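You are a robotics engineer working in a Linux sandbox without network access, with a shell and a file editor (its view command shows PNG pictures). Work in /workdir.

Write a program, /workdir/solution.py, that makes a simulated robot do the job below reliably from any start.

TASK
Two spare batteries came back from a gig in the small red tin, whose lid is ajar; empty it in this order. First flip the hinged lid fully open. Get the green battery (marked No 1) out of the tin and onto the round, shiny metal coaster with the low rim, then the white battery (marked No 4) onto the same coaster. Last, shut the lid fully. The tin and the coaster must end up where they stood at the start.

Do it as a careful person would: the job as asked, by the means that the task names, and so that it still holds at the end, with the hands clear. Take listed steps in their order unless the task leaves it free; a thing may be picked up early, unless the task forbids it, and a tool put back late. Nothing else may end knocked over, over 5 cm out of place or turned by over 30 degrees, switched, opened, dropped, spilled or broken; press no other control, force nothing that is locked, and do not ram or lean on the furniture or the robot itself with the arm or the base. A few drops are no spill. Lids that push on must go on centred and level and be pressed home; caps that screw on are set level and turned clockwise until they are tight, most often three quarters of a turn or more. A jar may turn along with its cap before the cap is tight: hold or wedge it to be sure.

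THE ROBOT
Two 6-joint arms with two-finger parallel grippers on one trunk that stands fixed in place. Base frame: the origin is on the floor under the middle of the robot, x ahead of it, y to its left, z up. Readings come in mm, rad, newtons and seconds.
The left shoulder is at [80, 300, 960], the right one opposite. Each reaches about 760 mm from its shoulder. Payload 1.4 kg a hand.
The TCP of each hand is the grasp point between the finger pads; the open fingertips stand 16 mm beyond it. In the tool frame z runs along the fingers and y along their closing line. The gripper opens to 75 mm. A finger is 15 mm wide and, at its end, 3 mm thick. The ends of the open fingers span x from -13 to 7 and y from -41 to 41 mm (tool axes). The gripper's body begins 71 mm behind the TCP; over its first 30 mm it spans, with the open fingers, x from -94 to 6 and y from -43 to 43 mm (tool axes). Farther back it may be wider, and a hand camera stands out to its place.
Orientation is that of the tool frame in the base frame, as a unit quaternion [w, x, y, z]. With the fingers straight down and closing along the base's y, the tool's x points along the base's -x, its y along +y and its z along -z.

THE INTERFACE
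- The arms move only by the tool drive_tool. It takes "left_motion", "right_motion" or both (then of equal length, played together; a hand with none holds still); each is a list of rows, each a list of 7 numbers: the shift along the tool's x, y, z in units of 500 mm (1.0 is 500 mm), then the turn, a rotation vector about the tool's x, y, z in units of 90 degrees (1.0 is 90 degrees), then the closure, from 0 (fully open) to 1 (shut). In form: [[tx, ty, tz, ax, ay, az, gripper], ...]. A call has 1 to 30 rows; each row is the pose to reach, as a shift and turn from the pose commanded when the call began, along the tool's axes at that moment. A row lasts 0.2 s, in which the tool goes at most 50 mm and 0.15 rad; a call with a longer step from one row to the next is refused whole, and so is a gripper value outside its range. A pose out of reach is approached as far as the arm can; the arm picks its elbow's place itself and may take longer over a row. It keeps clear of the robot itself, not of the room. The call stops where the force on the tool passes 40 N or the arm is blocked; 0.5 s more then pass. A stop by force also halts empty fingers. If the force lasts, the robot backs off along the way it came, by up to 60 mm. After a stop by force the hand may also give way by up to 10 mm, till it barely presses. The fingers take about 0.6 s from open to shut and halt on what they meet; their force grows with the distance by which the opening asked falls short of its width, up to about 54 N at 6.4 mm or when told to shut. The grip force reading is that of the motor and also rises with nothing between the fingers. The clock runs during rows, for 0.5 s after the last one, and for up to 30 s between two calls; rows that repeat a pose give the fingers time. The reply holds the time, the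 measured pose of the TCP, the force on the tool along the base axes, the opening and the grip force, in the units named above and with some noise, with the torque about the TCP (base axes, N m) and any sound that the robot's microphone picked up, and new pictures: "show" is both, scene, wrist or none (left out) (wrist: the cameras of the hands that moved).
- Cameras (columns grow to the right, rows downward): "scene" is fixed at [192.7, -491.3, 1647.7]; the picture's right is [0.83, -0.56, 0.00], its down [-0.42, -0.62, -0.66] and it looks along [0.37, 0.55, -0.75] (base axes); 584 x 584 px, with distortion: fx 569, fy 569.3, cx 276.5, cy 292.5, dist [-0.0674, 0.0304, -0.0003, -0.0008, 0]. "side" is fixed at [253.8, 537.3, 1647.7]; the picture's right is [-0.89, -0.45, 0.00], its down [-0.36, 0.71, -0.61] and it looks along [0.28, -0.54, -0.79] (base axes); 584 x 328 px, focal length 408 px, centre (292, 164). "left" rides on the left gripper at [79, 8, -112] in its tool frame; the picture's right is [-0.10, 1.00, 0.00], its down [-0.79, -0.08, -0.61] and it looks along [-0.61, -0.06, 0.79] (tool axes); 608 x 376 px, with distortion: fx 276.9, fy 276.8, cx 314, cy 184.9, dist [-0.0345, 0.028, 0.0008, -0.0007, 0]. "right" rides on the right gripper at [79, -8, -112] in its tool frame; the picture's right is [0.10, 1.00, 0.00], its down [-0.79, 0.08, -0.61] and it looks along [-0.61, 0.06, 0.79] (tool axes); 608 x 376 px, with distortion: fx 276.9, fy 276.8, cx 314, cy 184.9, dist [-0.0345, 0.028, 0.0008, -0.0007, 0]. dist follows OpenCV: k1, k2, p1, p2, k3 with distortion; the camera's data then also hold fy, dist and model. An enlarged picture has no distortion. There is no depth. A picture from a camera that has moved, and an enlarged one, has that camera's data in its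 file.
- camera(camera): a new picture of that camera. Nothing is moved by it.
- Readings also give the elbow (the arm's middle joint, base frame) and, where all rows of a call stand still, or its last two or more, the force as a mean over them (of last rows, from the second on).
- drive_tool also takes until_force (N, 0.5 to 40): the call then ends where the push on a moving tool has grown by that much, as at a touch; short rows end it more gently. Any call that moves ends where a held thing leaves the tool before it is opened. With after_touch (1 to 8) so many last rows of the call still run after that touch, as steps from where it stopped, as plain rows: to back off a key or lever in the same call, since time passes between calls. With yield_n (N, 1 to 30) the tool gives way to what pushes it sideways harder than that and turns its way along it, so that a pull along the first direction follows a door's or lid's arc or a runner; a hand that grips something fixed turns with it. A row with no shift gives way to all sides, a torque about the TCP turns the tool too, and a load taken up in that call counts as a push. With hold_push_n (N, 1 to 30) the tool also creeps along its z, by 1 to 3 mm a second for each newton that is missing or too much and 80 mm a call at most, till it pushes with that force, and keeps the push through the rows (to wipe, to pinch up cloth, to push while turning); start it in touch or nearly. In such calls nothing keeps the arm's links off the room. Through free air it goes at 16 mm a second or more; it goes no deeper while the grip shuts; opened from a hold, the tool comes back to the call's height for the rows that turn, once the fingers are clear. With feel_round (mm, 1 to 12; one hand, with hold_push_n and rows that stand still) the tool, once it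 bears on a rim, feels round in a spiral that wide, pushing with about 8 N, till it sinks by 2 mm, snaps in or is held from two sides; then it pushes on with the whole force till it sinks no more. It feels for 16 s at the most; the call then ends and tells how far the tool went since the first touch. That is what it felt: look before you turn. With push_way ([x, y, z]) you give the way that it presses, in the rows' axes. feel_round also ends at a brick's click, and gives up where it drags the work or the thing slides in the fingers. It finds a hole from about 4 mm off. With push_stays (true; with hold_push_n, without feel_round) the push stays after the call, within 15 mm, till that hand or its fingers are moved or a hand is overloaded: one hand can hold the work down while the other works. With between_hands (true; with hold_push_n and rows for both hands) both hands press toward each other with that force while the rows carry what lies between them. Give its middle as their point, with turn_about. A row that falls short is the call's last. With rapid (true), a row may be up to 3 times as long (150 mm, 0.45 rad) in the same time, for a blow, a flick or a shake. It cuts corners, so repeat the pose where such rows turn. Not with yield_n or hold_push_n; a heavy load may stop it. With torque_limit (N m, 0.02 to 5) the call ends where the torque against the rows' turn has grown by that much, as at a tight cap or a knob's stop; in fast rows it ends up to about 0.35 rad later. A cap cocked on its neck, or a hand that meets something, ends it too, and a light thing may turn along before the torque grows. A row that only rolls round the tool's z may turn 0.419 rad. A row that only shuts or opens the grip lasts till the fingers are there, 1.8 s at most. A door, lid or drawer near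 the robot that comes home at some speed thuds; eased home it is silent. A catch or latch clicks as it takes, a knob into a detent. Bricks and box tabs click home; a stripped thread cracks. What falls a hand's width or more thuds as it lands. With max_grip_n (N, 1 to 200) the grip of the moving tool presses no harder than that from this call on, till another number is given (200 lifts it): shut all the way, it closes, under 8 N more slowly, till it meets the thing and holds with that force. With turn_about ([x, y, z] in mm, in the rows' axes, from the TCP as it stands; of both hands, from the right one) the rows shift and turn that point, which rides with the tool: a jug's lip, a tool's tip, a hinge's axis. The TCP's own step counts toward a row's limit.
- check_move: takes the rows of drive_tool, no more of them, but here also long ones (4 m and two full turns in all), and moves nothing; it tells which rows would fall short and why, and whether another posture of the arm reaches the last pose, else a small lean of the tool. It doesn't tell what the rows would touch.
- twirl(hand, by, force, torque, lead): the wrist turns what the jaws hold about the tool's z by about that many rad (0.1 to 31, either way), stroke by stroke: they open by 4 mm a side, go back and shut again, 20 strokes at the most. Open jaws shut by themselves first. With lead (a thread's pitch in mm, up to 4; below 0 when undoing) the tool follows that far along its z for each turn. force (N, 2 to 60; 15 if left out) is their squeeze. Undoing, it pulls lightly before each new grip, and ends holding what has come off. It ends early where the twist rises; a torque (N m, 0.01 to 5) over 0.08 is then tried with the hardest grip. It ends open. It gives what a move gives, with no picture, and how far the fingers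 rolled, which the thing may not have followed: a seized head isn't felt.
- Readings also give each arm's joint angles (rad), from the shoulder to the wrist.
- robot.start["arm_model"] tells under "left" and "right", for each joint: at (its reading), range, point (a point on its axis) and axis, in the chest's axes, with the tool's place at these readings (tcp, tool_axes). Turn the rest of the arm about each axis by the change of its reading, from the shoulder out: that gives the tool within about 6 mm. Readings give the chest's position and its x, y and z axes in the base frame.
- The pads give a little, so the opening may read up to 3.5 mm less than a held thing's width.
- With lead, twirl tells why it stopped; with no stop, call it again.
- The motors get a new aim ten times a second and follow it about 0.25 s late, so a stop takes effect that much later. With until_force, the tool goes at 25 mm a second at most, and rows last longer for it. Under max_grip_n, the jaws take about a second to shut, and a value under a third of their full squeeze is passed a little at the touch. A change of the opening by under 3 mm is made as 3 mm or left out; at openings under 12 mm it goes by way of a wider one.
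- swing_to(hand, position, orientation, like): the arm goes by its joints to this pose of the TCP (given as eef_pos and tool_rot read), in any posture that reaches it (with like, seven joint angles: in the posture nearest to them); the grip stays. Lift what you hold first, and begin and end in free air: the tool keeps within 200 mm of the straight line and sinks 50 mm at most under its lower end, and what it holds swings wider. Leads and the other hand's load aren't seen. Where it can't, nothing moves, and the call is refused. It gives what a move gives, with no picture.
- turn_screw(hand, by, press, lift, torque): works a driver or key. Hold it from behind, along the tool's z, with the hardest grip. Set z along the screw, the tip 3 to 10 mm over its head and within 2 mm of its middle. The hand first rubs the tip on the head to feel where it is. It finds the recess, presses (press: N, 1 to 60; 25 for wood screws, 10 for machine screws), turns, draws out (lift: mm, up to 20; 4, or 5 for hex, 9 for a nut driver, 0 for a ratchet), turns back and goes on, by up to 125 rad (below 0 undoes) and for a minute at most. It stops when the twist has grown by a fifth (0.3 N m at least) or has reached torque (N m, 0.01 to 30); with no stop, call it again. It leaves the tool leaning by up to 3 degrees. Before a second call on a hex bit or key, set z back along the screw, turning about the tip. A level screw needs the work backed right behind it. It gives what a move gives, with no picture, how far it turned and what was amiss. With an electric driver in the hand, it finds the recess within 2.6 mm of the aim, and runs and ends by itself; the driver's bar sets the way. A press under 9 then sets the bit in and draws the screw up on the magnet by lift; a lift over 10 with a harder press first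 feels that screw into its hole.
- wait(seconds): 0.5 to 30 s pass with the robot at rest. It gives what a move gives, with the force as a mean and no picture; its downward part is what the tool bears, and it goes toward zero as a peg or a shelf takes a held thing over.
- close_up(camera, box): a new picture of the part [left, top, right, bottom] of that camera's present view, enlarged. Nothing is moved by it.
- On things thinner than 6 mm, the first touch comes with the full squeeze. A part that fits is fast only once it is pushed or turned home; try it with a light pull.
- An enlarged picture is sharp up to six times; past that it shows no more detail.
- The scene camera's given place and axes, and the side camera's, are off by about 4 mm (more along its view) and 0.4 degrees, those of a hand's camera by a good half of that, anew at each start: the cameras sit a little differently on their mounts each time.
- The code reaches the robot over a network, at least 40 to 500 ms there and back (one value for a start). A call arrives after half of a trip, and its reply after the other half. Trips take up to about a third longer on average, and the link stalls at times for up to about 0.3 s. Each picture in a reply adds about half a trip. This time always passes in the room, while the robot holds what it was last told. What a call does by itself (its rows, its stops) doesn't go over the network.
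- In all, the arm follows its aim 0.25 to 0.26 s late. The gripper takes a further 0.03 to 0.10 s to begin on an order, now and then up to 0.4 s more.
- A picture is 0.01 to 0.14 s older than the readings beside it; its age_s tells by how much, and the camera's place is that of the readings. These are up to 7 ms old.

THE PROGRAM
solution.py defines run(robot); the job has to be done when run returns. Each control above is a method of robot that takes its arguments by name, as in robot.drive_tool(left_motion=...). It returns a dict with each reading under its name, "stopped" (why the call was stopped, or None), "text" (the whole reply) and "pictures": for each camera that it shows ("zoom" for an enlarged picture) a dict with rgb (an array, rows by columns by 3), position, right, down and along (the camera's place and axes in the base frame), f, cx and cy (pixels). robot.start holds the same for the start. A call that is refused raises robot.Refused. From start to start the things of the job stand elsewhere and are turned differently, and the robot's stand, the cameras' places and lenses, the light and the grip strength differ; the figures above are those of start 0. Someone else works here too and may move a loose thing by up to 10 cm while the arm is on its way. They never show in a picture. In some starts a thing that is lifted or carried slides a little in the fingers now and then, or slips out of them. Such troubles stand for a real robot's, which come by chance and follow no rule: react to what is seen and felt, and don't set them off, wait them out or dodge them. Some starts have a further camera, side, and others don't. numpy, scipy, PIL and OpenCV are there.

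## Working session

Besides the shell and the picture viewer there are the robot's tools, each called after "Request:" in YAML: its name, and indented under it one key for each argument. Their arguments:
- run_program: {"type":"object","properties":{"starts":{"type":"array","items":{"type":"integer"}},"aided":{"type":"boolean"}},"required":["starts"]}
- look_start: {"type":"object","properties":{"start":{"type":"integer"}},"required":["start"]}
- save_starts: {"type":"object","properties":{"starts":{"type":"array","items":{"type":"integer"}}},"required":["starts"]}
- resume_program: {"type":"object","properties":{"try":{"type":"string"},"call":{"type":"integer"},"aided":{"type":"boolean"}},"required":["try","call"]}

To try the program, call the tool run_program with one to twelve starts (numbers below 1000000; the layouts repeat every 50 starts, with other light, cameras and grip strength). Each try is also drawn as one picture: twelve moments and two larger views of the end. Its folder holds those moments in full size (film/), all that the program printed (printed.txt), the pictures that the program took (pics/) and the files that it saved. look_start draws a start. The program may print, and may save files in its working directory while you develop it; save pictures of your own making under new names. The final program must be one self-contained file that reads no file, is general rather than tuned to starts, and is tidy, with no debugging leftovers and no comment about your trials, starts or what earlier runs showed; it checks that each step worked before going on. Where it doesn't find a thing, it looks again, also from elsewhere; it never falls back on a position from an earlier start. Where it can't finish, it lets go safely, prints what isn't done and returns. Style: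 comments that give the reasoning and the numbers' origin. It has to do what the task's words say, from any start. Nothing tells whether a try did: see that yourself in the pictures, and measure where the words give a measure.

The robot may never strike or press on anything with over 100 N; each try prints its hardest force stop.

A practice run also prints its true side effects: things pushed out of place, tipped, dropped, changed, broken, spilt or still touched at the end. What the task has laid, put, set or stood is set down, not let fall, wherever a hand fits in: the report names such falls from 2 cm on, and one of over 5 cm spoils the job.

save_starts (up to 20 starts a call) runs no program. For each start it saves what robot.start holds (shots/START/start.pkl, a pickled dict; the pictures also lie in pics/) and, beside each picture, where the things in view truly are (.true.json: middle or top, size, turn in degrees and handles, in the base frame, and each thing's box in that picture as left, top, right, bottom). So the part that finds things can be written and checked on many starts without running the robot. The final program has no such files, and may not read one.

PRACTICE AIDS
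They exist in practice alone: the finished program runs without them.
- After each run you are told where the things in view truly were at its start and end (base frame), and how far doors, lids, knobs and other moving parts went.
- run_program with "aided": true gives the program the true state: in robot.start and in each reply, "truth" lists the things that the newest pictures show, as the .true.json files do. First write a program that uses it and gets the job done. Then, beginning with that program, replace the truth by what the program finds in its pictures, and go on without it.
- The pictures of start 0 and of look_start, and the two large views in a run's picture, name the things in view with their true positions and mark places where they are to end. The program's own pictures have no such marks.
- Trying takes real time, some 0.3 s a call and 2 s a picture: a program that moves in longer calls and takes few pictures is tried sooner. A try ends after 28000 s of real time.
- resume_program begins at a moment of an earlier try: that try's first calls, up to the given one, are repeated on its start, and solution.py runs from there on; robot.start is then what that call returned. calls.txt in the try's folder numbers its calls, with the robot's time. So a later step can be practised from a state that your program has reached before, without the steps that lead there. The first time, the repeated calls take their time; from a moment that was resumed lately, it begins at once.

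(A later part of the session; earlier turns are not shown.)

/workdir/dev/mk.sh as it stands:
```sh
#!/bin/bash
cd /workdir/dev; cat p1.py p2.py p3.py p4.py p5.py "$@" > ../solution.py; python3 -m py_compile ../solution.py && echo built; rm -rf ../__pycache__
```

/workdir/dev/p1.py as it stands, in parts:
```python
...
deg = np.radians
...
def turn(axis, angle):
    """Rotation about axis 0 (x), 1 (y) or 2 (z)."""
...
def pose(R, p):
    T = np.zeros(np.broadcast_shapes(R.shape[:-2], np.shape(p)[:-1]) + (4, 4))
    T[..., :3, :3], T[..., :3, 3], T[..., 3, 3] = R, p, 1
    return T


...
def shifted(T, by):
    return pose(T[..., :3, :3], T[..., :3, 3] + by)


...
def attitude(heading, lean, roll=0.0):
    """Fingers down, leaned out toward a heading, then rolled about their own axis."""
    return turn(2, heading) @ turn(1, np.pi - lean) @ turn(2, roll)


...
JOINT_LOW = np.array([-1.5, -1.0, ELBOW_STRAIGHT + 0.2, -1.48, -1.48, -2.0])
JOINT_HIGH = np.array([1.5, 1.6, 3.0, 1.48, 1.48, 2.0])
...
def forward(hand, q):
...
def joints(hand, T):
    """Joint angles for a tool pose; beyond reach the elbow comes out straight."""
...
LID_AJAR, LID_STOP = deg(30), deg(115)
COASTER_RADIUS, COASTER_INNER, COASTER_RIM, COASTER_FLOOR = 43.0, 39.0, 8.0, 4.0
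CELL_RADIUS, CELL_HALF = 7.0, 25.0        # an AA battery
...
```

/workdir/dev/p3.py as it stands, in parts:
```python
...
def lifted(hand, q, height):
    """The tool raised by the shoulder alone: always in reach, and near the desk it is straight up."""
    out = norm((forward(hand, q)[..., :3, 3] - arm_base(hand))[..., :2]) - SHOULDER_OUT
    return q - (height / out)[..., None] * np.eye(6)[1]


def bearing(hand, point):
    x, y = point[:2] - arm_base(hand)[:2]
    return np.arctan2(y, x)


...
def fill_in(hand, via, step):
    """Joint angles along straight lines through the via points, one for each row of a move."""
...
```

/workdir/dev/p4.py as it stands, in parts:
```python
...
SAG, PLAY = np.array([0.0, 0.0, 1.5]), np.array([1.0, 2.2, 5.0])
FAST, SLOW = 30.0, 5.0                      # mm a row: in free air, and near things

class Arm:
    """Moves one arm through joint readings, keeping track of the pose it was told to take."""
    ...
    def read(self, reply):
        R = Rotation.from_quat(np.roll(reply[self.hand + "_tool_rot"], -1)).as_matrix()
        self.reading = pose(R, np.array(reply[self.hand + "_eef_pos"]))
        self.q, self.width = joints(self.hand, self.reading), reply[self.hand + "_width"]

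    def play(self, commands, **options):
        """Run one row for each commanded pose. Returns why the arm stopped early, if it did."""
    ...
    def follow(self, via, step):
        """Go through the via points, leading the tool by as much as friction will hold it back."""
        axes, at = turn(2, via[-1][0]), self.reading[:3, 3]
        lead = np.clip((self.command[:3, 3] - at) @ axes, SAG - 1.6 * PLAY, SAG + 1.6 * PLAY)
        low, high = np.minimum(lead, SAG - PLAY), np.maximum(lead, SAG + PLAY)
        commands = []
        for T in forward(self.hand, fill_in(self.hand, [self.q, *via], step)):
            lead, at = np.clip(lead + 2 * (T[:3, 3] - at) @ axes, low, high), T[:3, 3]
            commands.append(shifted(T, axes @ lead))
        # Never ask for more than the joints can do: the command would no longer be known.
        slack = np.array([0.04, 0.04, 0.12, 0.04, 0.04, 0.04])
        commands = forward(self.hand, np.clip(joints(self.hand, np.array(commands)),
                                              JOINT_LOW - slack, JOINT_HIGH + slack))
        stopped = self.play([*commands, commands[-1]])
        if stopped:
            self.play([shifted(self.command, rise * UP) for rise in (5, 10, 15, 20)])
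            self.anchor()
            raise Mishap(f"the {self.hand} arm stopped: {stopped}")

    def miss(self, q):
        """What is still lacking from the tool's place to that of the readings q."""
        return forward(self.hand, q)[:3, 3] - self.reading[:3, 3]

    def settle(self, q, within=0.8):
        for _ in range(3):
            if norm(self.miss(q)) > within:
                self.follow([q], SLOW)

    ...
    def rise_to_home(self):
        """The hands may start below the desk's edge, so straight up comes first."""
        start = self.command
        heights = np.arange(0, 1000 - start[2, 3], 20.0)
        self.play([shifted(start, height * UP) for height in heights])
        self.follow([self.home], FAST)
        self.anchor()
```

View /workdir/m.png

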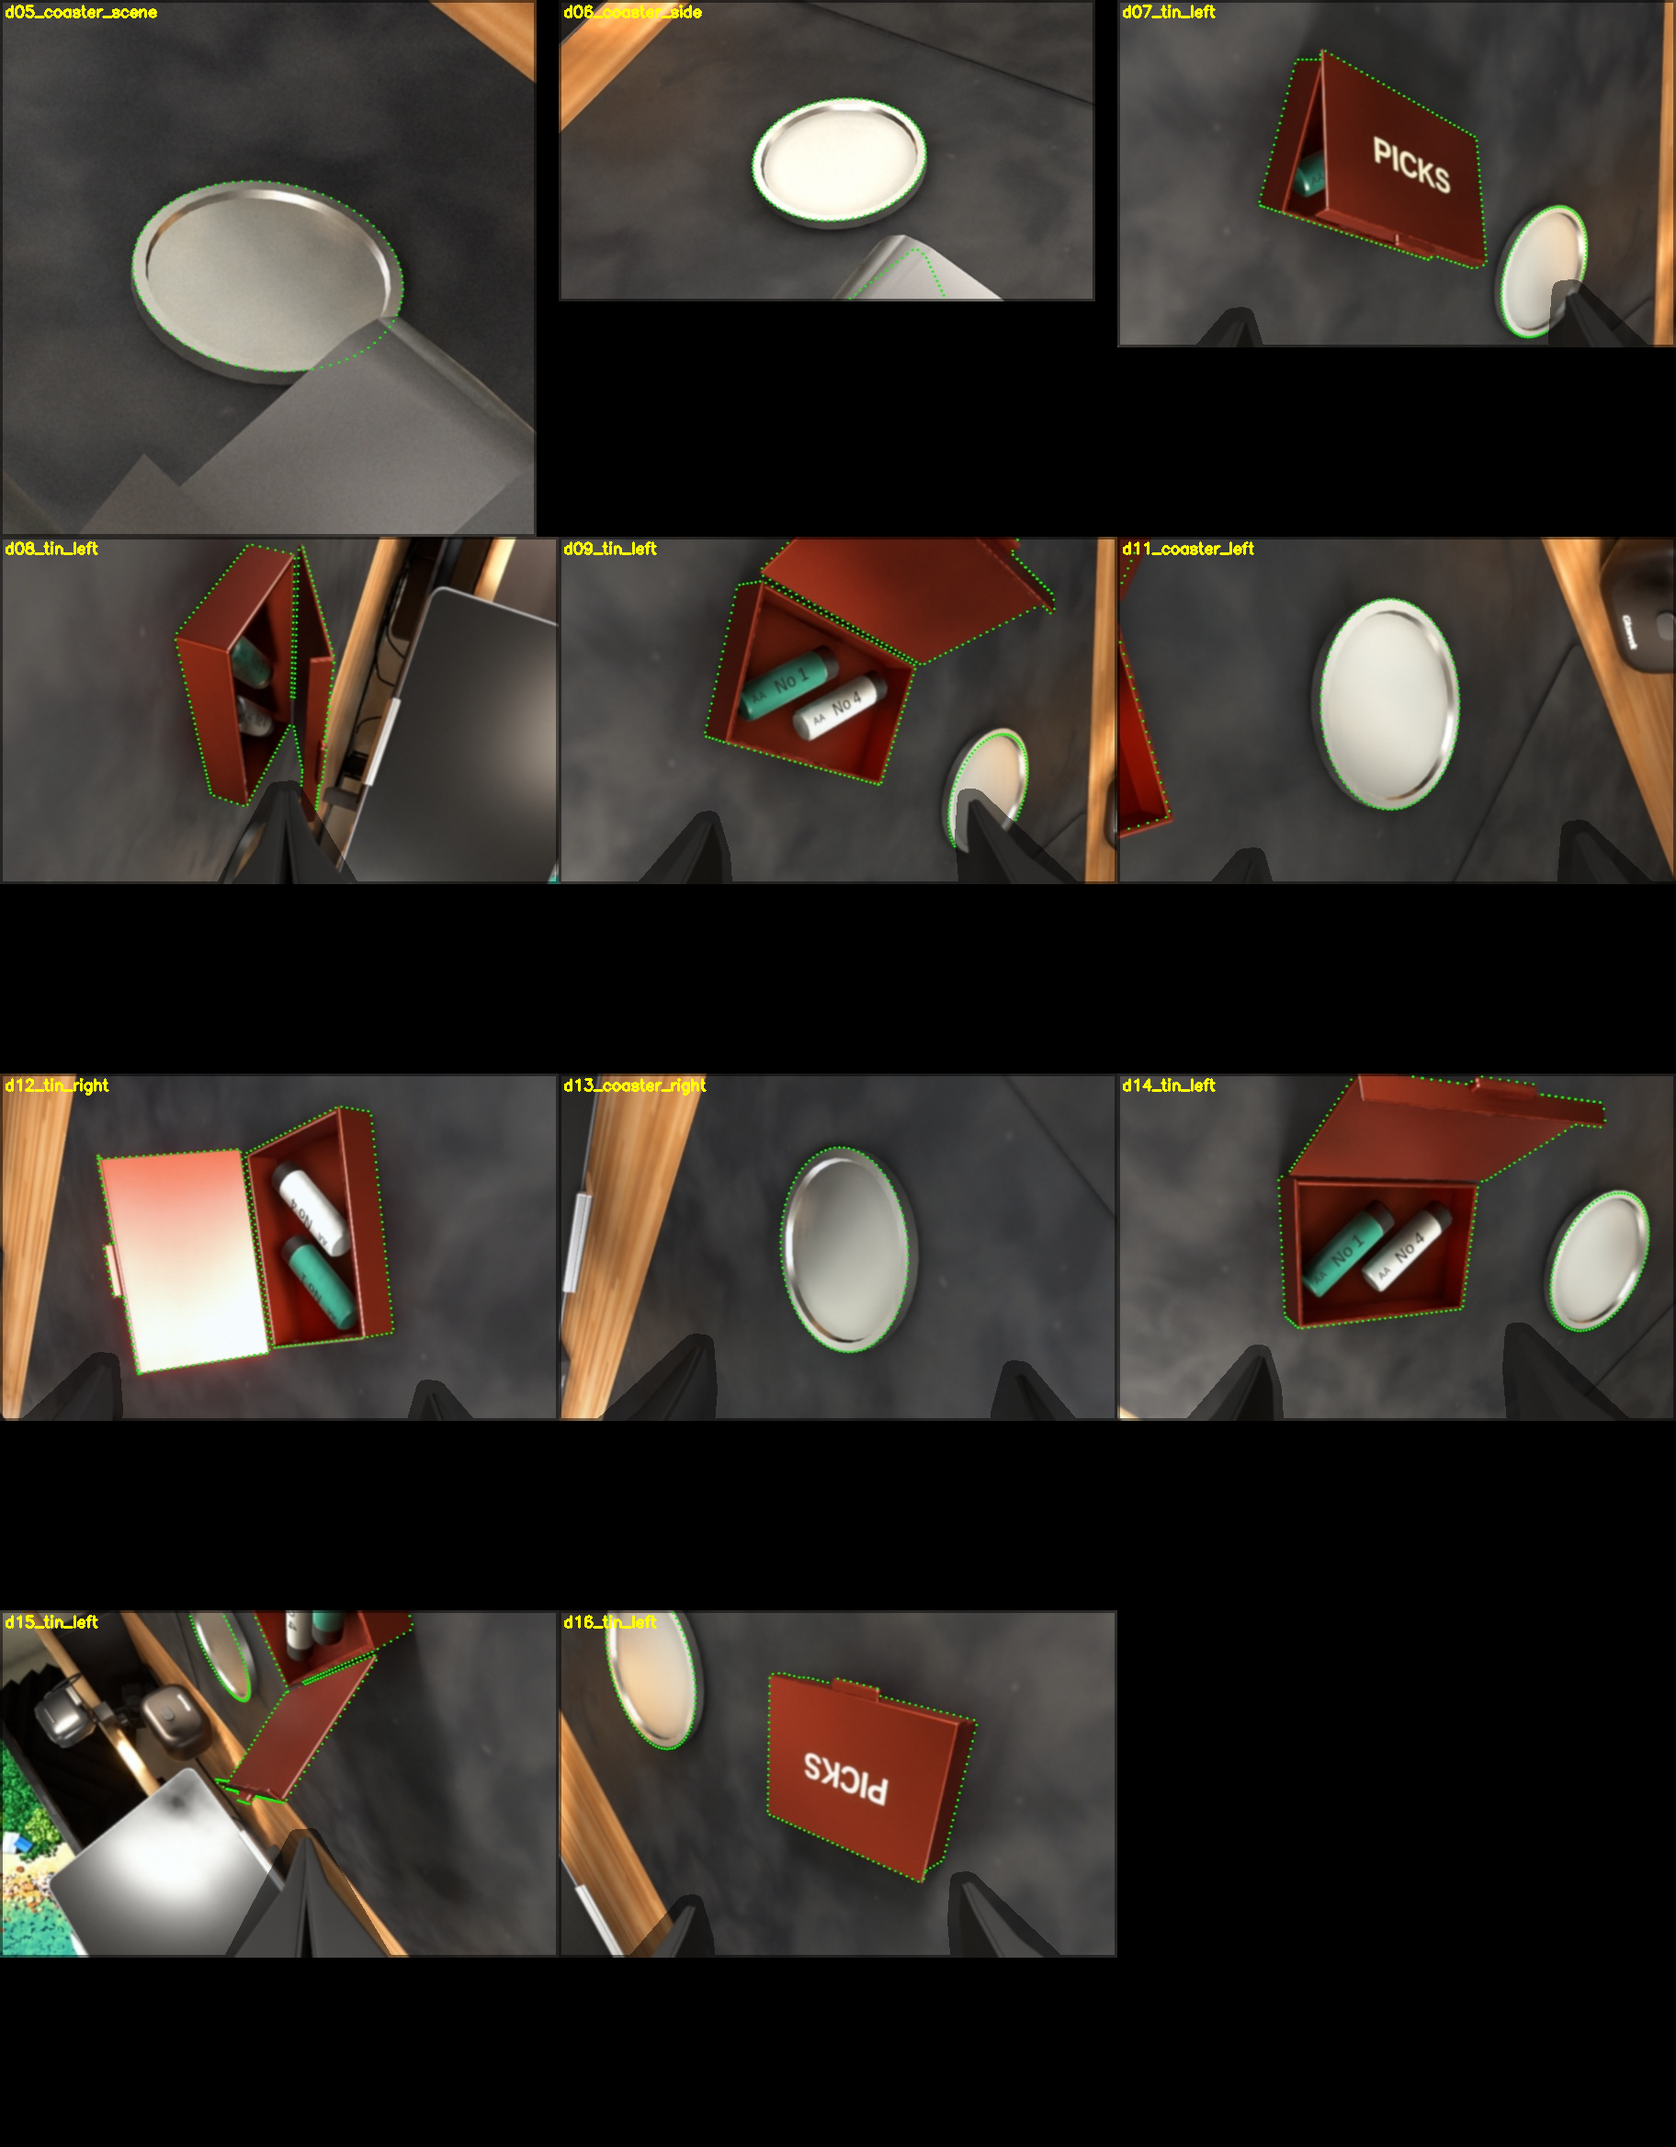

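```bash
cd /workdir/dev; python3 - <<'E'
s=open('p4.py').read()
a=s.index("        # Never ask for more");b=s.index("        if stopped:")
s=s[:a]+'''        # Never ask for more than the joints can do: the command would no longer be known.
        slack = np.array([0.04, 0.04, 0.12, 0.04, 0.04, 0.04])
        path = np.clip(joints(self.hand, np.array(commands)), JOINT_LOW - slack, JOINT_HIGH + slack)
        path = [joints(self.hand, self.command), *path]
        path = [path[0], *fill_in(self.hand, path, 1.4 * step)]
        # Ease into the end: stopped short, the soft arm overshoots and sticks there.
        path = path[1:-1] + [path[-1] + rest * (path[-2] - path[-1]) for rest in (0.5, 0.22, 0.08, 0)]
        stopped = self.play(forward(self.hand, np.array(path)))
'''+s[b:]
s=s.replace("self.follow([q], SLOW)","self.follow([q], CREEP)")
s=s.replace("FAST, SLOW = 30.0, 5.0                      # mm a row: in free air, and near things","FAST, SLOW, CREEP = 30.0, 5.0, 2.0          # mm a row: in free air, near things, to correct")
open('p4.py','w').write(s)
s=open('p1.py').read()
s=s.replace("43.0, 39.0, 8.0, 4.0","43.0, 38.0, 8.0, 4.0")
open('p1.py','w').write(s)
E
cat > r2.py <<'E'
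def run(robot):
    a=Arm(robot,'left');a.rise_to_home()
    def rec(tag,q0,q):
        ax=turn(2,q[0]);print('REC',tag,'moved',(a.reading[:3,3]-q0)@ax,'lead',(a.command-a.reading)[:3,3]@ax,'miss',a.miss(q)@ax)
    for P in (pose(attitude(0,deg(35)),[560,170,1030]),pose(attitude(deg(-20),deg(60),deg(40)),[690,90,1050])):
        q=joints('left',P);p0=a.reading[:3,3];a.follow([q],FAST);rec('arr',p0,q)
        for d,st in(([0,0,-3],CREEP),([0,0,-25],SLOW),([0,0,-27],CREEP),([0,0,-24],CREEP),([0,0,0],SLOW),([0,3,0],CREEP),([0,5,0],CREEP),([0,2,0],CREEP),([0,2,-25],SLOW),([3,2,-25],CREEP),([0,2,-25],CREEP),([0,0,30],FAST),([0,0,-30],FAST)):
            q=joints('left',shifted(P,turn(2,bearing('left',P[:3,3]))@d));p0=a.reading[:3,3];a.follow([q],st);rec(d,p0,q)
        a.follow([lifted('left',q,40)],FAST)
E
./mk.sh dbg.py r2.py
```

```text
built
```

Request:
run_program:
  starts: [0,17,21]
  aided: true

```text
start 0: the program ran to its end; ended at 82 s after 33 calls; force stops 0; side effects: none; picture: runs/009_start0/film.png
truly, at the start (base frame, mm): pick tin lid middle [621.0, 101.0, 971.0], turned to 29.6 degrees (shut 0.0, open 115.0); rechargeable battery middle [608.0, 110.0, 942.0], turned -90.0 degrees; metal coaster middle [734.0, -16.0, 937.0], turned 169.0 degrees; rechargeable battery middle [633.0, 90.0, 942.0], turned -90.0 degrees; clear key middle [620.0, 369.0, 946.0], slid to -0.0 (shut 0.0, open 2.0); keypad full stop key middle [620.0, 388.0, 946.0], slid to -0.0 (shut 0.0, open 2.0); keypad zero key middle [620.0, 416.0, 946.0], slid to -0.0 (shut 0.0, open 2.0); keypad enter key middle [640.0, 369.0, 947.0], slid to -0.0 (shut 0.0, open 2.0); keypad three key middle [640.0, 388.0, 947.0], slid to -0.0 (shut 0.0, open 2.0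); keypad two key middle [640.0, 406.0, 947.0], slid to -0.0 (shut 0.0, open 2.0); right arrow key middle [620.0, 449.0, 946.0], slid to -0.0 (shut 0.0, open 2.0); keypad one key middle [640.0, 425.0, 947.0], slid to -0.0 (shut 0.0, open 2.0); keypad equals key middle [661.0, 369.0, 948.0], slid to -0.0 (shut 0.0, open 2.0); down arrow key middle [620.0, 468.0, 946.0], slid to -0.0 (shut 0.0, open 2.0); keypad six key middle [661.0, 388.0, 948.0], slid to -0.0 (shut 0.0, open 2.0); keypad five key middle [661.0, 406.0, 948.0], slid to -0.0 (shut 0.0, open 2.0)
truly, at the end (base frame, mm): pick tin lid middle [618.0, 98.0, 962.0], turned to 12.8 degrees (shut 0.0, open 115.0); rechargeable battery middle [608.0, 110.0, 942.0], turned -90.0 degrees; metal coaster middle [734.0, -16.0, 937.0], turned 169.0 degrees; rechargeable battery middle [633.0, 89.0, 942.0], turned -90.0 degrees; desk mat middle [682.0, 113.0, 932.0], turned -90.0 degrees; pick tin middle [620.0, 100.0, 943.0], turned -40.0 degrees; tablet middle [889.0, 109.0, 1091.0], turned -90.0 degrees; desk middle [873.0, 84.0, 889.0], slid to 0.1 (shut 0.0, open 170.0); stylus middle [914.0, 118.0, 1194.0], turned -90.0 degrees; mouse pad middle [685.0, -301.0, 934.0], turned -90.0 degrees; keypad plus key middle [682.0, 369.0, 950.0], slid to -0.0 (shut 0.0, open 2.0); keypad minus key middle [703.0, 369.0, 951.0], slid to -0.0 (shut 0.0, open 2.0); keypad equals key middle [661.0, 369.0, 948.0], slid to -0.0 (shut 0.0, open 2.0); calculator key middle [719.0, 369.0, 952.0], slid to -0.0 (shut 0.0, open 2.0); keypad enter key middle [640.0, 369.0, 947.0], slid to -0.0 (shut 0.0, open 2.0); clear key middle [620.0, 369.0, 946.0], slid to -0.0 (shut 0.0, open 2.0)
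truly, parts that move: pick tin lid turns from 0 (shut) to 115 (open) degrees: 29.6 at the start, 12.8 to 29.6 on the way, 12.8 at the end; clear key slides from 0 (shut) to 2 (open) mm: -0 at the start, -0 to -0 on the way, -0 at the end; keypad full stop key slides from 0 (shut) to 2 (open) mm: -0 at the start, -0 to -0 on the way, -0 at the end; keypad zero key slides from 0 (shut) to 2 (open) mm: -0 at the start, -0 to -0 on the way, -0 at the end; keypad enter key slides from 0 (shut) to 2 (open) mm: -0 at the start, -0 to -0 on the way, -0 at the end; keypad three key slides from 0 (shut) to 2 (open) mm: -0 at the start, -0 to -0 on the way, -0 at the end; keypad two key slides from 0 (shut) to 2 (open) mm: -0 at the start, -0 to -0 on the way, -0 at the end; right arrow key slides from 0 (shut) to 2 (open) mm: -0 at the start, -0 to -0 on the way, -0 at the end
 1050.] miss [ 1.3 -2.5  0.4] w 75.0 t 45.9 F [-4.1, 2.3, -0.5]
REC arr moved [153.4 -25.4   6.2] lead [ 2.1 -4.1 -3.9] miss [ 2.1 -1.9  0.4]
    left to [ 690.   90. 1047.] miss [-1.5  1.   7.9] w 75.0 t 48.0 F [-2.4, 1.7, -1.7]
REC [0, 0, -3] moved [  3.9  -2.3 -10.5] lead [-0.2 -3.1  4. ] miss [-1.8  0.4  7.9]
    left to [ 690.   90. 1025.] miss [ 1.3 -0.4 12.8] w 75.0 t 50.5 F [7.1, -3.0, 1.2]
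REC [0, 0, -25] moved [ -3.1   0.3 -26.9] lead [ 0.4 -2.2  9.3] miss [ 1.4  0.1 12.8]
    left to [ 690.   90. 1023.] miss [ -0.5   0.7 -11.4] w 75.0 t 53.2 F [4.9, -2.0, 2.6]
REC [0, 0, -27] moved [ 2.1 -0.4 22.2] lead [ 0.3 -1.6 -2.1] miss [ -0.7   0.5 -11.4]
    left to [ 690.   90. 1026.] miss [ 1.1  0.1 14. ] w 75.0 t 55.9 F [3.9, -1.7, 0.8]
REC [0, 0, -24] moved [ -1.7  -0.  -22.4] lead [-0.  -0.1 10.5] miss [ 1.   0.5 14. ]
    left to [ 690.   90. 1050.] miss [ 1.5 -1.1 -8.9] w 75.0 t 59.0 F [-2.8, 2.2, -0.8]
REC [0, 0, 0] moved [-0.8  1.  46.9] lead [ 0.8  0.3 -1.1] miss [ 1.8 -0.5 -8.9]
    left to [ 690.9   92.8 1050. ] miss [-1.3  1.   9.7] w 75.0 t 61.7 F [-1.0, -0.7, -1.0]
REC [0, 3, 0] moved [  3.2   2.  -18.6] lead [-0.5  2.7  6.2] miss [-1.5  0.5  9.7]
    left to [ 691.6   94.7 1050. ] miss [ 0.1 -1.4 -4.7] w 75.0 t 64.4 F [-1.4, -0.1, -0.7]
REC [0, 5, 0] moved [-2.2  3.8 14.4] lead [-0.4  1.5  1.8] miss [ 0.6 -1.2 -4.7]
    left to [ 690.6   91.9 1050. ] miss [-1.1  1.7 11.3] w 75.0 t 67.1 F [2.2, -0.1, 0.4]
REC [0, 2, 0] moved [  2.3  -5.4 -16. ] lead [-0.7 -1.   7.8] miss [-1.6  1.2 11.3]
    left to [ 690.6   91.9 1025. ] miss [-0.4 -1.5 12.3] w 75.0 t 69.8 F [7.6, -3.1, 1.5]
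REC [0, 2, -25] moved [ -1.8   2.7 -26. ] lead [-0.8 -0.1  8.8] miss [ 0.2 -1.5 12.3]
    left to [ 693.5   90.9 1025. ] miss [ -0.    0.9 -13.7] w 75.0 t 72.9 F [-5.9, 2.0, -1.1]
REC [3, 2, -25] moved [ 3.5 -2.3 26. ] lead [ 0.6 -1.3 -4.9] miss [ -0.4   0.9 -13.7]
    left to [ 690.6   91.9 1025. ] miss [ 0.4 -0.4 14.6] w 75.0 t 76.0 F [9.1, -3.5, 2.5]
REC [0, 2, -25] moved [ -3.9   1.  -28.3] lead [-0.5 -0.   9.7] miss [ 0.5 -0.2 14.6]
    left to [ 681.5   93.3 1074.6] miss [ 5.6 -1.7 29.8] w 75.0 t 78.1 F [2.9, -0.7, 0.2]
REC [0, 0, 30] moved [-14.3  -2.6  34.4] lead [-1.2 -1.8  4.8] miss [ 5.9  0.4 29.8]
    left to [ 690.   90. 1020.] miss [ 0.   0.5 16. ] w 75.0 t 80.0 F [3.2, -1.0, -1.1]
REC [0, 0, -30] moved [ 15.1  -0.1 -40.8] lead [ 0.8 -0.5 12.5] miss [-0.2  0.5 16. ]
    left to [ 685.4   91.8 1059.8] miss [-0.6 -0.1  3. ] w 75.0 t 81.9 F [4.6, -1.2, 0.8]

start 17: the program ran to its end; ended at 90 s after 34 calls; force stops 0; side effects: none; picture: runs/009_start17/film.png
truly, at the start (base frame, mm): pick tin lid middle [521.0, 101.0, 971.0], turned to 29.6 degrees (shut 0.0, open 115.0); rechargeable battery middle [508.0, 110.0, 942.0], turned -90.0 degrees; metal coaster middle [522.0, -20.0, 937.0], turned 70.0 degrees; rechargeable battery middle [533.0, 90.0, 942.0], turned -90.0 degrees; desk up key middle [382.0, -546.0, 887.0], slid to -0.0 (shut 0.0, open 2.0); desk down key middle [382.0, -572.0, 887.0], slid to -0.0 (shut 0.0, open 2.0); clear key middle [520.0, 369.0, 946.0], slid to -0.0 (shut 0.0, open 2.0); keypad full stop key middle [520.0, 388.0, 946.0], slid to -0.0 (shut 0.0, open 2.0); keypad zero key middle [520.0, 416.0, 946.0], slid to -0.0 (shut 0.0, open 2.0); right arrow key middle [520.0, 449.0, 946.0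], slid to -0.0 (shut 0.0, open 2.0); down arrow key middle [520.0, 468.0, 946.0], slid to -0.0 (shut 0.0, open 2.0); keypad enter key middle [540.0, 369.0, 947.0], slid to -0.0 (shut 0.0, open 2.0); keypad three key middle [540.0, 388.0, 947.0], slid to -0.0 (shut 0.0, open 2.0); keypad two key middle [540.0, 406.0, 947.0], slid to -0.0 (shut 0.0, open 2.0); left arrow key middle [520.0, 486.0, 946.0], slid to -0.0 (shut 0.0, open 2.0); keypad one key middle [540.0, 425.0, 947.0], slid to -0.0 (shut 0.0, open 2.0)
truly, at the end (base frame, mm): pick tin lid middle [521.0, 101.0, 971.0], turned to 29.6 degrees (shut 0.0, open 115.0); rechargeable battery middle [508.0, 110.0, 942.0], turned -90.0 degrees; metal coaster middle [522.0, -20.0, 937.0], turned 70.0 degrees; rechargeable battery middle [533.0, 90.0, 942.0], turned -90.0 degrees; tablet middle [789.0, 109.0, 1091.0], turned -90.0 degrees; desk middle [773.0, 84.0, 889.0], slid to -0.0 (shut 0.0, open 170.0); desk mat middle [582.0, 113.0, 931.0], turned -90.0 degrees; desk up key middle [382.0, -546.0, 887.0], slid to -0.0 (shut 0.0, open 2.0); stylus middle [814.0, 118.0, 1194.0], turned -90.0 degrees; desk down key middle [382.0, -572.0, 887.0], slid to -0.0 (shut 0.0, open 2.0); pick tin middle [520.0, 100.0, 943.0], turned -40.0 degrees; desk shelf middle [902.0, 98.0, 1036.0], turned -90.0 degrees; speaker key middle [804.0, -138.0, 973.0], slid to -0.0 (shut 0.0, open 2.0); small speaker middle [828.0, -140.0, 965.0], turned -94.0 degrees; earbud case middle [786.0, -194.0, 1058.0], turned -90.0 degrees; earbud case lid middle [788.0, -188.0, 1098.0], turned to -0.0 degrees (shut 0.0, open 95.0)
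truly, parts that move: pick tin lid turns from 0 (shut) to 115 (open) degrees: 29.6 at the start, 29.6 to 29.6 on the way, 29.6 at the end; desk up key slides from 0 (shut) to 2 (open) mm: -0 at the start, -0 to -0 on the way, -0 at the end; desk down key slides from 0 (shut) to 2 (open) mm: -0 at the start, -0 to -0 on the way, -0 at the end; clear key slides from 0 (shut) to 2 (open) mm: -0 at the start, -0 to -0 on the way, -0 at the end; keypad full stop key slides from 0 (shut) to 2 (open) mm: -0 at the start, -0 to -0 on the way, -0 at the end; keypad zero key slides from 0 (shut) to 2 (open) mm: -0 at the start, -0 to -0 on the way, -0 at the end; right arrow key slides from 0 (shut) to 2 (open) mm: -0 at the start, -0 to -0 on the way, -0 at the end; down arrow key slides from 0 (shut) to 2 (open) mm: -0 at the start, -0 to -0 on the way, -0 at the end
54, 0.869, 1.583, -0.686] | le
    left to [ 691.6   94.7 1050. ] miss [-0.9  1.4  0.1] w 75.0 t 77.0 F [-0.7, -0.5, 0.2]
REC [0, 5, 0] moved [ 0.1  0.  -0.1] lead [-2.4  3.2 -3.4] miss [-1.4  1.   0.1]
    left to [ 690.6   91.9 1050. ] miss [-1.7  1.8  1.8] w 75.0 t 79.4 F [-2.1, 1.3, -0.9]
REC [0, 2, 0] moved [ 1.  -3.1 -1.7] lead [-3.8  0.3 -1.4] miss [-2.2  1.1  1.8]
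TEXT t: 81.2 | left_eef_pos: [696.8, 89.0, 1044.9] | left_tool_rot: [0.498, 0.43, 0.748, 0.087] | left_force: [-0.7, 0.7, -0.3] | left_torque: [0.01, 0.0, 0.01] | left_width: 75.0 | left_finger_force: 0.1 | left_joint angles: [0.365, 1.206, 0.0, 0.028, 0.85, 1.585, -0.686] | left_
    left to [ 690.6   91.9 1025. ] miss [ -6.2   2.9 -19.9] w 75.0 t 81.2 F [-0.7, 0.7, -0.3]
REC [0, 2, -25] moved [ 4.6  0.6 -3.3] lead [ -8.4   2.7 -23.4] miss [ -6.8   0.5 -19.9]
TEXT t: 83.0 | left_eef_pos: [699.3, 88.4, 1028.7] | left_tool_rot: [0.482, 0.434, 0.756, 0.085] | left_force: [-0.6, -0.1, -2.1] | left_torque: [-0.03, -0.04, 0.02] | left_width: 75.0 | left_finger_force: 0.1 | left_joint angles: [0.365, 1.117, 0.0, 0.257, 0.745, 1.585, -0.686]
    left to [ 693.5   90.9 1025. ] miss [-5.8  2.5 -3.7] w 75.0 t 83.0 F [-0.6, -0.1, -2.1]
REC [3, 2, -25] moved [  2.5   0.3 -16.2] lead [ -7.9   3.  -10.2] miss [-6.3  0.3 -3.7]
TEXT t: 84.4 | left_eef_pos: [699.9, 88.5, 1037.3] | left_tool_rot: [0.49, 0.432, 0.752, 0.085] | left_force: [0.0, -0.9, -0.3] | left_torque: [-0.05, -0.09, -0.01] | left_width: 75.0 | left_finger_force: 0.0 | left_joint angles: [0.365, 1.117, 0.0, 0.234, 0.749, 1.585, -0.686] | 
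    left to [ 690.6   91.9 1025. ] miss [ -9.3   3.4 -12.3] w 75.0 t 84.4 F [0.0, -0.9, -0.3]
REC [0, 2, -25] moved [0.5 0.3 8.6] lead [-11.5   2.9 -18.8] miss [ -9.9  -0.1 -12.3]
TEXT t: 85.8 | left_eef_pos: [697.7, 88.3, 1031.1] | left_tool_rot: [0.482, 0.435, 0.756, 0.083] | left_force: [1.1, 1.1, 0.4] | left_torque: [-0.02, -0.02, -0.04] | left_width: 75.0 | left_finger_force: 0.1 | left_joint angles: [0.365, 1.154, 0.0, 0.168, 0.798, 1.585, -0.686] | l
    left to [ 681.5   93.3 1074.6] miss [-16.2   5.   43.5] w 75.0 t 85.8 F [1.1, 1.1, 0.4]
REC [0, 0, 30] moved [-2.  -1.  -6.2] lead [-22.9  -2.6  16.6] miss [-16.9  -1.2  43.5]
    left to [ 690.   90. 1020.] miss [-22.7   7.4   1.6] w 75.0 t 87.6 F [3.2, -1.7, 3.8]
REC [0, 0, -30] moved [ 16.    0.1 -12.7] lead [-25.4  -3.9  -1.9] miss [-23.8  -1.3   1.6]
    left to [ 685.4   91.8 1059.8] miss [-24.7   9.2  14.7] w 75.0 t 89.7 F [2.5, 0.1, -1.8]

start 21: the program crashed; ended at 52 s after 22 calls; force stops 2, the hardest at 40 N; side effects: none; picture: runs/009_start21/film.png
truly, at the start (base frame, mm): pick tin lid middle [621.0, 1.0, 971.0], turned to 29.6 degrees (shut 0.0, open 115.0); rechargeable battery middle [608.0, 10.0, 942.0], turned -90.0 degrees; metal coaster middle [780.0, -126.0, 937.0], turned -148.0 degrees; rechargeable battery middle [633.0, -11.0, 942.0], turned -90.0 degrees; keypad full stop key middle [620.0, 288.0, 946.0], slid to -0.0 (shut 0.0, open 2.0); keypad zero key middle [620.0, 316.0, 946.0], slid to -0.0 (shut 0.0, open 2.0); clear key middle [620.0, 269.0, 946.0], slid to -0.0 (shut 0.0, open 2.0); right arrow key middle [620.0, 349.0, 946.0], slid to -0.0 (shut 0.0, open 2.0); down arrow key middle [620.0, 368.0, 946.0], slid to -0.0 (shut 0.0,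 open 2.0); left arrow key middle [620.0, 386.0, 946.0], slid to -0.0 (shut 0.0, open 2.0); keypad two key middle [640.0, 306.0, 947.0], slid to -0.0 (shut 0.0, open 2.0); keypad three key middle [640.0, 288.0, 947.0], slid to -0.0 (shut 0.0, open 2.0); keypad one key middle [640.0, 325.0, 947.0], slid to -0.0 (shut 0.0, open 2.0); keypad enter key middle [640.0, 269.0, 947.0], slid to -0.0 (shut 0.0, open 2.0); right control key middle [620.0, 416.0, 946.0], slid to -0.0 (shut 0.0, open 2.0); up arrow key middle [640.0, 368.0, 947.0], slid to -0.0 (shut 0.0, open 2.0)
truly, at the end (base frame, mm): pick tin lid middle [621.0, 1.0, 971.0], turned to 29.4 degrees (shut 0.0, open 115.0); rechargeable battery middle [608.0, 10.0, 942.0], turned -90.0 degrees; metal coaster middle [780.0, -126.0, 937.0], turned -148.0 degrees; rechargeable battery middle [633.0, -11.0, 942.0], turned -90.0 degrees; desk mat middle [682.0, 13.0, 932.0], turned -90.0 degrees; pick tin middle [620.0, 0.0, 943.0], turned -40.0 degrees; keypad plus key middle [682.0, 269.0, 950.0], slid to -0.0 (shut 0.0, open 2.0); keypad minus key middle [703.0, 269.0, 951.0], slid to -0.0 (shut 0.0, open 2.0); clear key middle [620.0, 269.0, 946.0], slid to -0.0 (shut 0.0, open 2.0); keypad multiply key middle [703.0, 288.0, 951.0], slid to -0.0 (shut 0.0, open 2.0); keypad full stop key middle [620.0, 288.0, 946.0], slid to -0.0 (shut 0.0, open 2.0); keypad divide key middle [703.0, 306.0, 951.0], slid to -0.0 (shut 0.0, open 2.0); keypad zero key middle [620.0, 316.0, 946.0], slid to -0.0 (shut 0.0, open 2.0); number lock key middle [703.0, 325.0, 951.0], slid to -0.0 (shut 0.0, open 2.0); page up key middle [703.0, 349.0, 951.0], slid to -0.0 (shut 0.0, open 2.0); right arrow key middle [620.0, 349.0,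 946.0], slid to -0.0 (shut 0.0, open 2.0)
truly, parts that move: pick tin lid turns from 0 (shut) to 115 (open) degrees: 29.6 at the start, 29.4 to 29.6 on the way, 29.4 at the end; keypad full stop key slides from 0 (shut) to 2 (open) mm: -0 at the start, -0 to -0 on the way, -0 at the end; keypad zero key slides from 0 (shut) to 2 (open) mm: -0 at the start, -0 to -0 on the way, -0 at the end; clear key slides from 0 (shut) to 2 (open) mm: -0 at the start, -0 to -0 on the way, -0 at the end; right arrow key slides from 0 (shut) to 2 (open) mm: -0 at the start, -0 to -0 on the way, -0 at the end; down arrow key slides from 0 (shut) to 2 (open) mm: -0 at the start, -0 to -0 on the way, -0 at the end; left arrow key slides from 0 (shut) to 2 (open) mm: -0 at the start, -0 to -0 on the way, -0 at the end; keypad two key slides from 0 (shut) to 2 (open) mm: -0 at the start, -0 to -0 on the way, -0 at the end
o [ 563.4  171.2 1005. ] miss [-0.9 -0.3 -8.4] w 75.1 t 34.5 F [-5.8, 1.8, -2.6]
REC [3, 2, -25] moved [ 3.3  0.9 18.7] lead [ 0.2  0.3 -1.6] miss [-0.8 -0.6 -8.4]
    left to [ 560.5  171.9 1005. ] miss [ 0.7  0.1 10.7] w 75.1 t 37.2 F [7.6, -2.2, 1.3]
REC [0, 2, -25] moved [ -4.4  -1.  -19.1] lead [-0.4 -0.7  7.2] miss [ 0.6  0.3 10.7]
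    left to [ 560.  170. 1060.] miss [-7.9  3.9 16.8] w 75.1 t 39.6 F [-2.5, 2.2, -0.3]
REC [0, 0, 30] moved [ 9.4 -3.2 48.9] lead [-15.8  -0.7   0.7] miss [-8.7  1.5 16.8]
    left to [ 560.  170. 1000.] miss [-2.4 -0.1  9.1] w 75.1 t 41.8 F [10.2, -3.8, 4.6]
REC [0, 0, -30] moved [ -6.4   2.3 -52.3] lead [-3.9  1.4  5.6] miss [-2.3 -0.8  9.1]
    left to [ 555.4  171.4 1039.8] miss [0.6 0.1 4.6] w 75.1 t 43.8 F [1.0, 0.0, -2.0]
    left to [ 690.   90. 1050.] miss [ 2.1 -0.8 33. ] w 75.1 t 47.4 F [2.2, -1.2, 0.2]
REC arr moved [153.1 -27.2 -18.2] lead [-1.4 -2.2  9.1] miss [ 2.2  0.  33. ]
TEXT t: 49.0 | left_eef_pos: [677.7, 95.3, 988.0] | left_tool_rot: [0.414, 0.452, 0.786, 0.077] | left_force: [9.5, -4.2, 2.3] | left_torque: [0.04, 0.1, 0.01] | left_width: 75.1 | left_finger_force: 0.0 | left_joint angles: [0.368, 1.049, 0.0, 0.452, 0.773, 1.593, -0.686] | left_
TEXT t: 51.0 | left_eef_pos: [673.8, 97.9, 989.0] | left_tool_rot: [0.406, 0.454, 0.79, 0.076] | left_force: [8.2, -3.4, 0.3] | left_torque: [0.04, 0.08, 0.04] | left_width: 75.1 | left_finger_force: 0.0 | left_joint angles: [0.367, 1.049, 0.0, 0.436, 0.806, 1.592, -0.686] | left_
    left to [ 690.   90. 1047.] miss [15.7 -8.1 50.4] w 75.1 t 52.2 F [-9.1, 2.9, -2.4]
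Traceback (most recent call last):
  File "solution.py", line 1126, in run
    q=joints('left',shifted(P,turn(2,bearing('left',P[:3,3]))@d));p0=a.reading[:3,3];a.follow([q],st);rec(d,p0,q)
                                                                                     ~~~~~~~~^^^^^^^^
  File "solution.py", line 1111, in _follow
    try:_fo(self,via,step)
        ~~~^^^^^^^^^^^^^^^
  File "solution.py", line 881, in follow
    raise Mishap(f"the {self.hand} arm stopped: {stopped}")
<run_path>.Mishap: the left arm stopped: stopped in row 4 (left hand): the force on the tool passed its limit at 40 N (the readings are from after the stop); the commanded pose is now the measured one
```

```bash
cd /workdir; for d in runs/009_*; do echo $d; grep REC $d/printed.txt; done
```

```text
runs/009_start0
REC arr moved [161.4 -90.3 -35.8] lead [ 2.9 -1.7 -1.3] miss [1.9 0.5 2.2]
REC [0, 0, -3] moved [ 1.5  0.1 -0.9] lead [ 2.  -0.5 -2.8] miss [0.4 0.3 0.1]
REC [0, 0, -25] moved [  2.2   0.6 -31.7] lead [-0.6 -0.   6.3] miss [-1.8 -0.2  9.8]
REC [0, 0, -27] moved [-2.1 -0.2  6.7] lead [-0.7 -0.5  7.6] miss [ 0.3 -0.   1.1]
REC [0, 0, -24] moved [-0.  -0.2  8.1] lead [ 0.3 -0.3  3.6] miss [ 0.4  0.2 -4. ]
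REC [0, 0, 0] moved [ 0.3  0.2 28.2] lead [ 0.8  0.2 -1.7] miss [ 0.1  0.  -8.2]
REC [0, 3, 0] moved [  1.    4.6 -16.9] lead [-0.1  0.6  5.2] miss [-0.9 -1.6  8.7]
REC [0, 5, 0] moved [-2.3  1.2 12.3] lead [0.3 0.5 2.9] miss [ 1.3 -0.8 -3.6]
REC [0, 2, 0] moved [  1.6  -3.5 -12.6] lead [ 0.8 -2.5  5.5] miss [-0.2 -0.3  9. ]
REC [0, 2, -25] moved [ -0.7  -1.9 -26.5] lead [ 0.6 -1.   7. ] miss [ 0.5  1.5 10.5]
REC [3, 2, -25] moved [ 4.   2.5 20.4] lead [ 0.5  1.3 -2.9] miss [-0.5 -0.9 -9.9]
REC [0, 2, -25] moved [ -4.6  -1.1 -18.7] lead [ 0.1 -0.5  5.3] miss [1.1 0.1 8.8]
REC [0, 0, 30] moved [-2.3 -3.4 65.2] lead [ 0.3 -0.6 -4.1] miss [ 3.5  1.6 -1.4]
REC [0, 0, -30] moved [  1.9   2.5 -74. ] lead [0.6 1.2 8.5] miss [ 1.6 -1.  12.6]
REC arr moved [153.4 -25.4   6.2] lead [ 2.1 -4.1 -3.9] miss [ 2.1 -1.9  0.4]
REC [0, 0, -3] moved [  3.9  -2.3 -10.5] lead [-0.2 -3.1  4. ] miss [-1.8  0.4  7.9]
REC [0, 0, -25] moved [ -3.1   0.3 -26.9] lead [ 0.4 -2.2  9.3] miss [ 1.4  0.1 12.8]
REC [0, 0, -27] moved [ 2.1 -0.4 22.2] lead [ 0.3 -1.6 -2.1] miss [ -0.7   0.5 -11.4]
REC [0, 0, -24] moved [ -1.7  -0.  -22.4] lead [-0.  -0.1 10.5] miss [ 1.   0.5 14. ]
REC [0, 0, 0] moved [-0.8  1.  46.9] lead [ 0.8  0.3 -1.1] miss [ 1.8 -0.5 -8.9]
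REC [0, 3, 0] moved [  3.2   2.  -18.6] lead [-0.5  2.7  6.2] miss [-1.5  0.5  9.7]
REC [0, 5, 0] moved [-2.2  3.8 14.4] lead [-0.4  1.5  1.8] miss [ 0.6 -1.2 -4.7]
REC [0, 2, 0] moved [  2.3  -5.4 -16. ] lead [-0.7 -1.   7.8] miss [-1.6  1.2 11.3]
REC [0, 2, -25] moved [ -1.8   2.7 -26. ] lead [-0.8 -0.1  8.8] miss [ 0.2 -1.5 12.3]
REC [3, 2, -25] moved [ 3.5 -2.3 26. ] lead [ 0.6 -1.3 -4.9] miss [ -0.4   0.9 -13.7]
REC [0, 2, -25] moved [ -3.9   1.  -28.3] lead [-0.5 -0.   9.7] miss [ 0.5 -0.2 14.6]
REC [0, 0, 30] moved [-14.3  -2.6  34.4] lead [-1.2 -1.8  4.8] miss [ 5.9  0.4 29.8]
REC [0, 0, -30] moved [ 15.1  -0.1 -40.8] lead [ 0.8 -0.5 12.5] miss [-0.2  0.5 16. ]
runs/009_start17
REC arr moved [ 285.1 -131.1  -33. ] lead [ 0.6 -1.7 -4.1] miss [-0.4  0.5 -0.6]
REC [0, 0, -3] moved [ -0.7   0.3 -13.4] lead [ 0.3 -0.4  5.7] miss [0.4 0.2 9.8]
REC [0, 0, -25] moved [  1.1   1.1 -22.4] lead [ 0.1 -0.9  6.7] miss [-0.8 -0.9 10.2]
REC [0, 0, -27] moved [-1.2 -1.4  7.4] lead [-0.6 -1.7  7.5] miss [0.4 0.5 0.8]
REC [0, 0, -24] moved [0.  1.  9.3] lead [ 0.5 -1.1  2. ] miss [ 0.4 -0.5 -5.5]
REC [0, 0, 0] moved [ 1.  -1.3 29.1] lead [ 0.1 -1.4 -4.1] miss [ -0.6   0.8 -10.6]
REC [0, 3, 0] moved [ -1.    4.1 -20.2] lead [-0.7  1.9  5.5] miss [ 0.3 -0.3  9.6]
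REC [0, 5, 0] moved [-0.2  2.9 16.4] lead [ 0.1  1.  -0.3] miss [ 0.4 -1.2 -6.8]
REC [0, 2, 0] moved [  0.6  -6.5 -14.1] lead [0.9 0.1 3.8] miss [-0.1  2.3  7.3]
REC [0, 2, -25] moved [ -0.3   4.6 -28.1] lead [ 0.3 -0.1  6.9] miss [ 0.2 -2.3 10.4]
REC [3, 2, -25] moved [ 3.3 -3.9 20.2] lead [ 0.8 -0.5 -2.9] miss [-0.2  1.7 -9.8]
REC [0, 2, -25] moved [ -4.4   2.7 -20.1] lead [0.2 1.1 6.8] miss [ 1.2 -1.1 10.3]
REC [0, 0, 30] moved [-5.  -5.2 54.2] lead [-0.6  0.  -5.3] miss [ 6.3  2.2 11.1]
REC [0, 0, -30] moved [  6.    2.7 -62. ] lead [-0.6  1.7  7.8] miss [ 0.4 -0.5 13.1]
REC arr moved [150.3 -29.1 -17. ] lead [ 0.8 -0.7  4.3] miss [ 4.3  1.4 28.5]
REC [0, 0, -3] moved [4.8 2.7 1.1] lead [ 0.4  0.8 30.9] miss [-0.6 -1.3 24.4]
REC [0, 0, -25] moved [ 1.2 -2.  12.8] lead [-2.8 -1.1 -1.4] miss [ -1.8   0.7 -10.4]
REC [0, 0, -27] moved [ 0.4 -0.  -4.6] lead [ -3.8   1.1 -11.3] miss [-2.2  0.8 -7.8]
REC [0, 0, -24] moved [ 0.1  1.1 -0.2] lead [ -3.9   1.8 -11.1] miss [-2.3 -0.4 -4.6]
REC [0, 0, 0] moved [-4.4  0.1 24.1] lead [0.5 0.6 1.8] miss [ 2.1 -0.5 -4.7]
REC [0, 3, 0] moved [ 3.2  3.5 -4.7] lead [-0.2  1.3 -3.5] miss [-1.2 -0.9 -0. ]
REC [0, 5, 0] moved [ 0.1  0.  -0.1] lead [-2.4  3.2 -3.4] miss [-1.4  1.   0.1]
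REC [0, 2, 0] moved [ 1.  -3.1 -1.7] lead [-3.8  0.3 -1.4] miss [-2.2  1.1  1.8]
REC [0, 2, -25] moved [ 4.6  0.6 -3.3] lead [ -8.4   2.7 -23.4] miss [ -6.8   0.5 -19.9]
REC [3, 2, -25] moved [  2.5   0.3 -16.2] lead [ -7.9   3.  -10.2] miss [-6.3  0.3 -3.7]
REC [0, 2, -25] moved [0.5 0.3 8.6] lead [-11.5   2.9 -18.8] miss [ -9.9  -0.1 -12.3]
REC [0, 0, 30] moved [-2.  -1.  -6.2] lead [-22.9  -2.6  16.6] miss [-16.9  -1.2  43.5]
REC [0, 0, -30] moved [ 16.    0.1 -12.7] lead [-25.4  -3.9  -1.9] miss [-23.8  -1.3   1.6]
runs/009_start21
REC arr moved [159.1 -88.9 -31.8] lead [ 0.9 -0.8 -3.7] miss [-0.1  1.4 -0.2]
REC [0, 0, -3] moved [  0.3   2.7 -11.9] lead [0.3 0.8 5. ] miss [-0.4 -1.3  8.7]
REC [0, 0, -25] moved [ -0.3  -2.3 -23.8] lead [-0.5 -0.7  7. ] miss [-0.1  1.  10.5]
REC [0, 0, -27] moved [ 0.3  2.4 16. ] lead [-1.1 -0.  -0.5] miss [-0.4 -1.4 -7.5]
REC [0, 0, -24] moved [ -1.5  -2.6 -14.7] lead [-0.  -0.9  6.7] miss [ 1.1  1.3 10.2]
REC [0, 0, 0] moved [ 1.5  2.  44.9] lead [-0.1  0.8 -4. ] miss [ -0.4  -0.7 -10.7]
REC [0, 3, 0] moved [ -1.1   3.1 -21.9] lead [-0.4  1.3  7.2] miss [ 0.6 -0.9 11.2]
REC [0, 5, 0] moved [ 1.   2.  17.3] lead [0.4 1.3 1.1] miss [-0.4 -0.9 -6.1]
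REC [0, 2, 0] moved [ -0.6  -4.7 -17.4] lead [ 0.  -1.4  7.8] miss [ 0.3  0.8 11.3]
REC [0, 2, -25] moved [  0.8   0.5 -24. ] lead [0.1 0.3 6.8] miss [-0.5  0.2 10.3]
REC [3, 2, -25] moved [ 3.3  0.9 18.7] lead [ 0.2  0.3 -1.6] miss [-0.8 -0.6 -8.4]
REC [0, 2, -25] moved [ -4.4  -1.  -19.1] lead [-0.4 -0.7  7.2] miss [ 0.6  0.3 10.7]
REC [0, 0, 30] moved [ 9.4 -3.2 48.9] lead [-15.8  -0.7   0.7] miss [-8.7  1.5 16.8]
REC [0, 0, -30] moved [ -6.4   2.3 -52.3] lead [-3.9  1.4  5.6] miss [-2.3 -0.8  9.1]
REC arr moved [153.1 -27.2 -18.2] lead [-1.4 -2.2  9.1] miss [ 2.2  0.  33. ]
```

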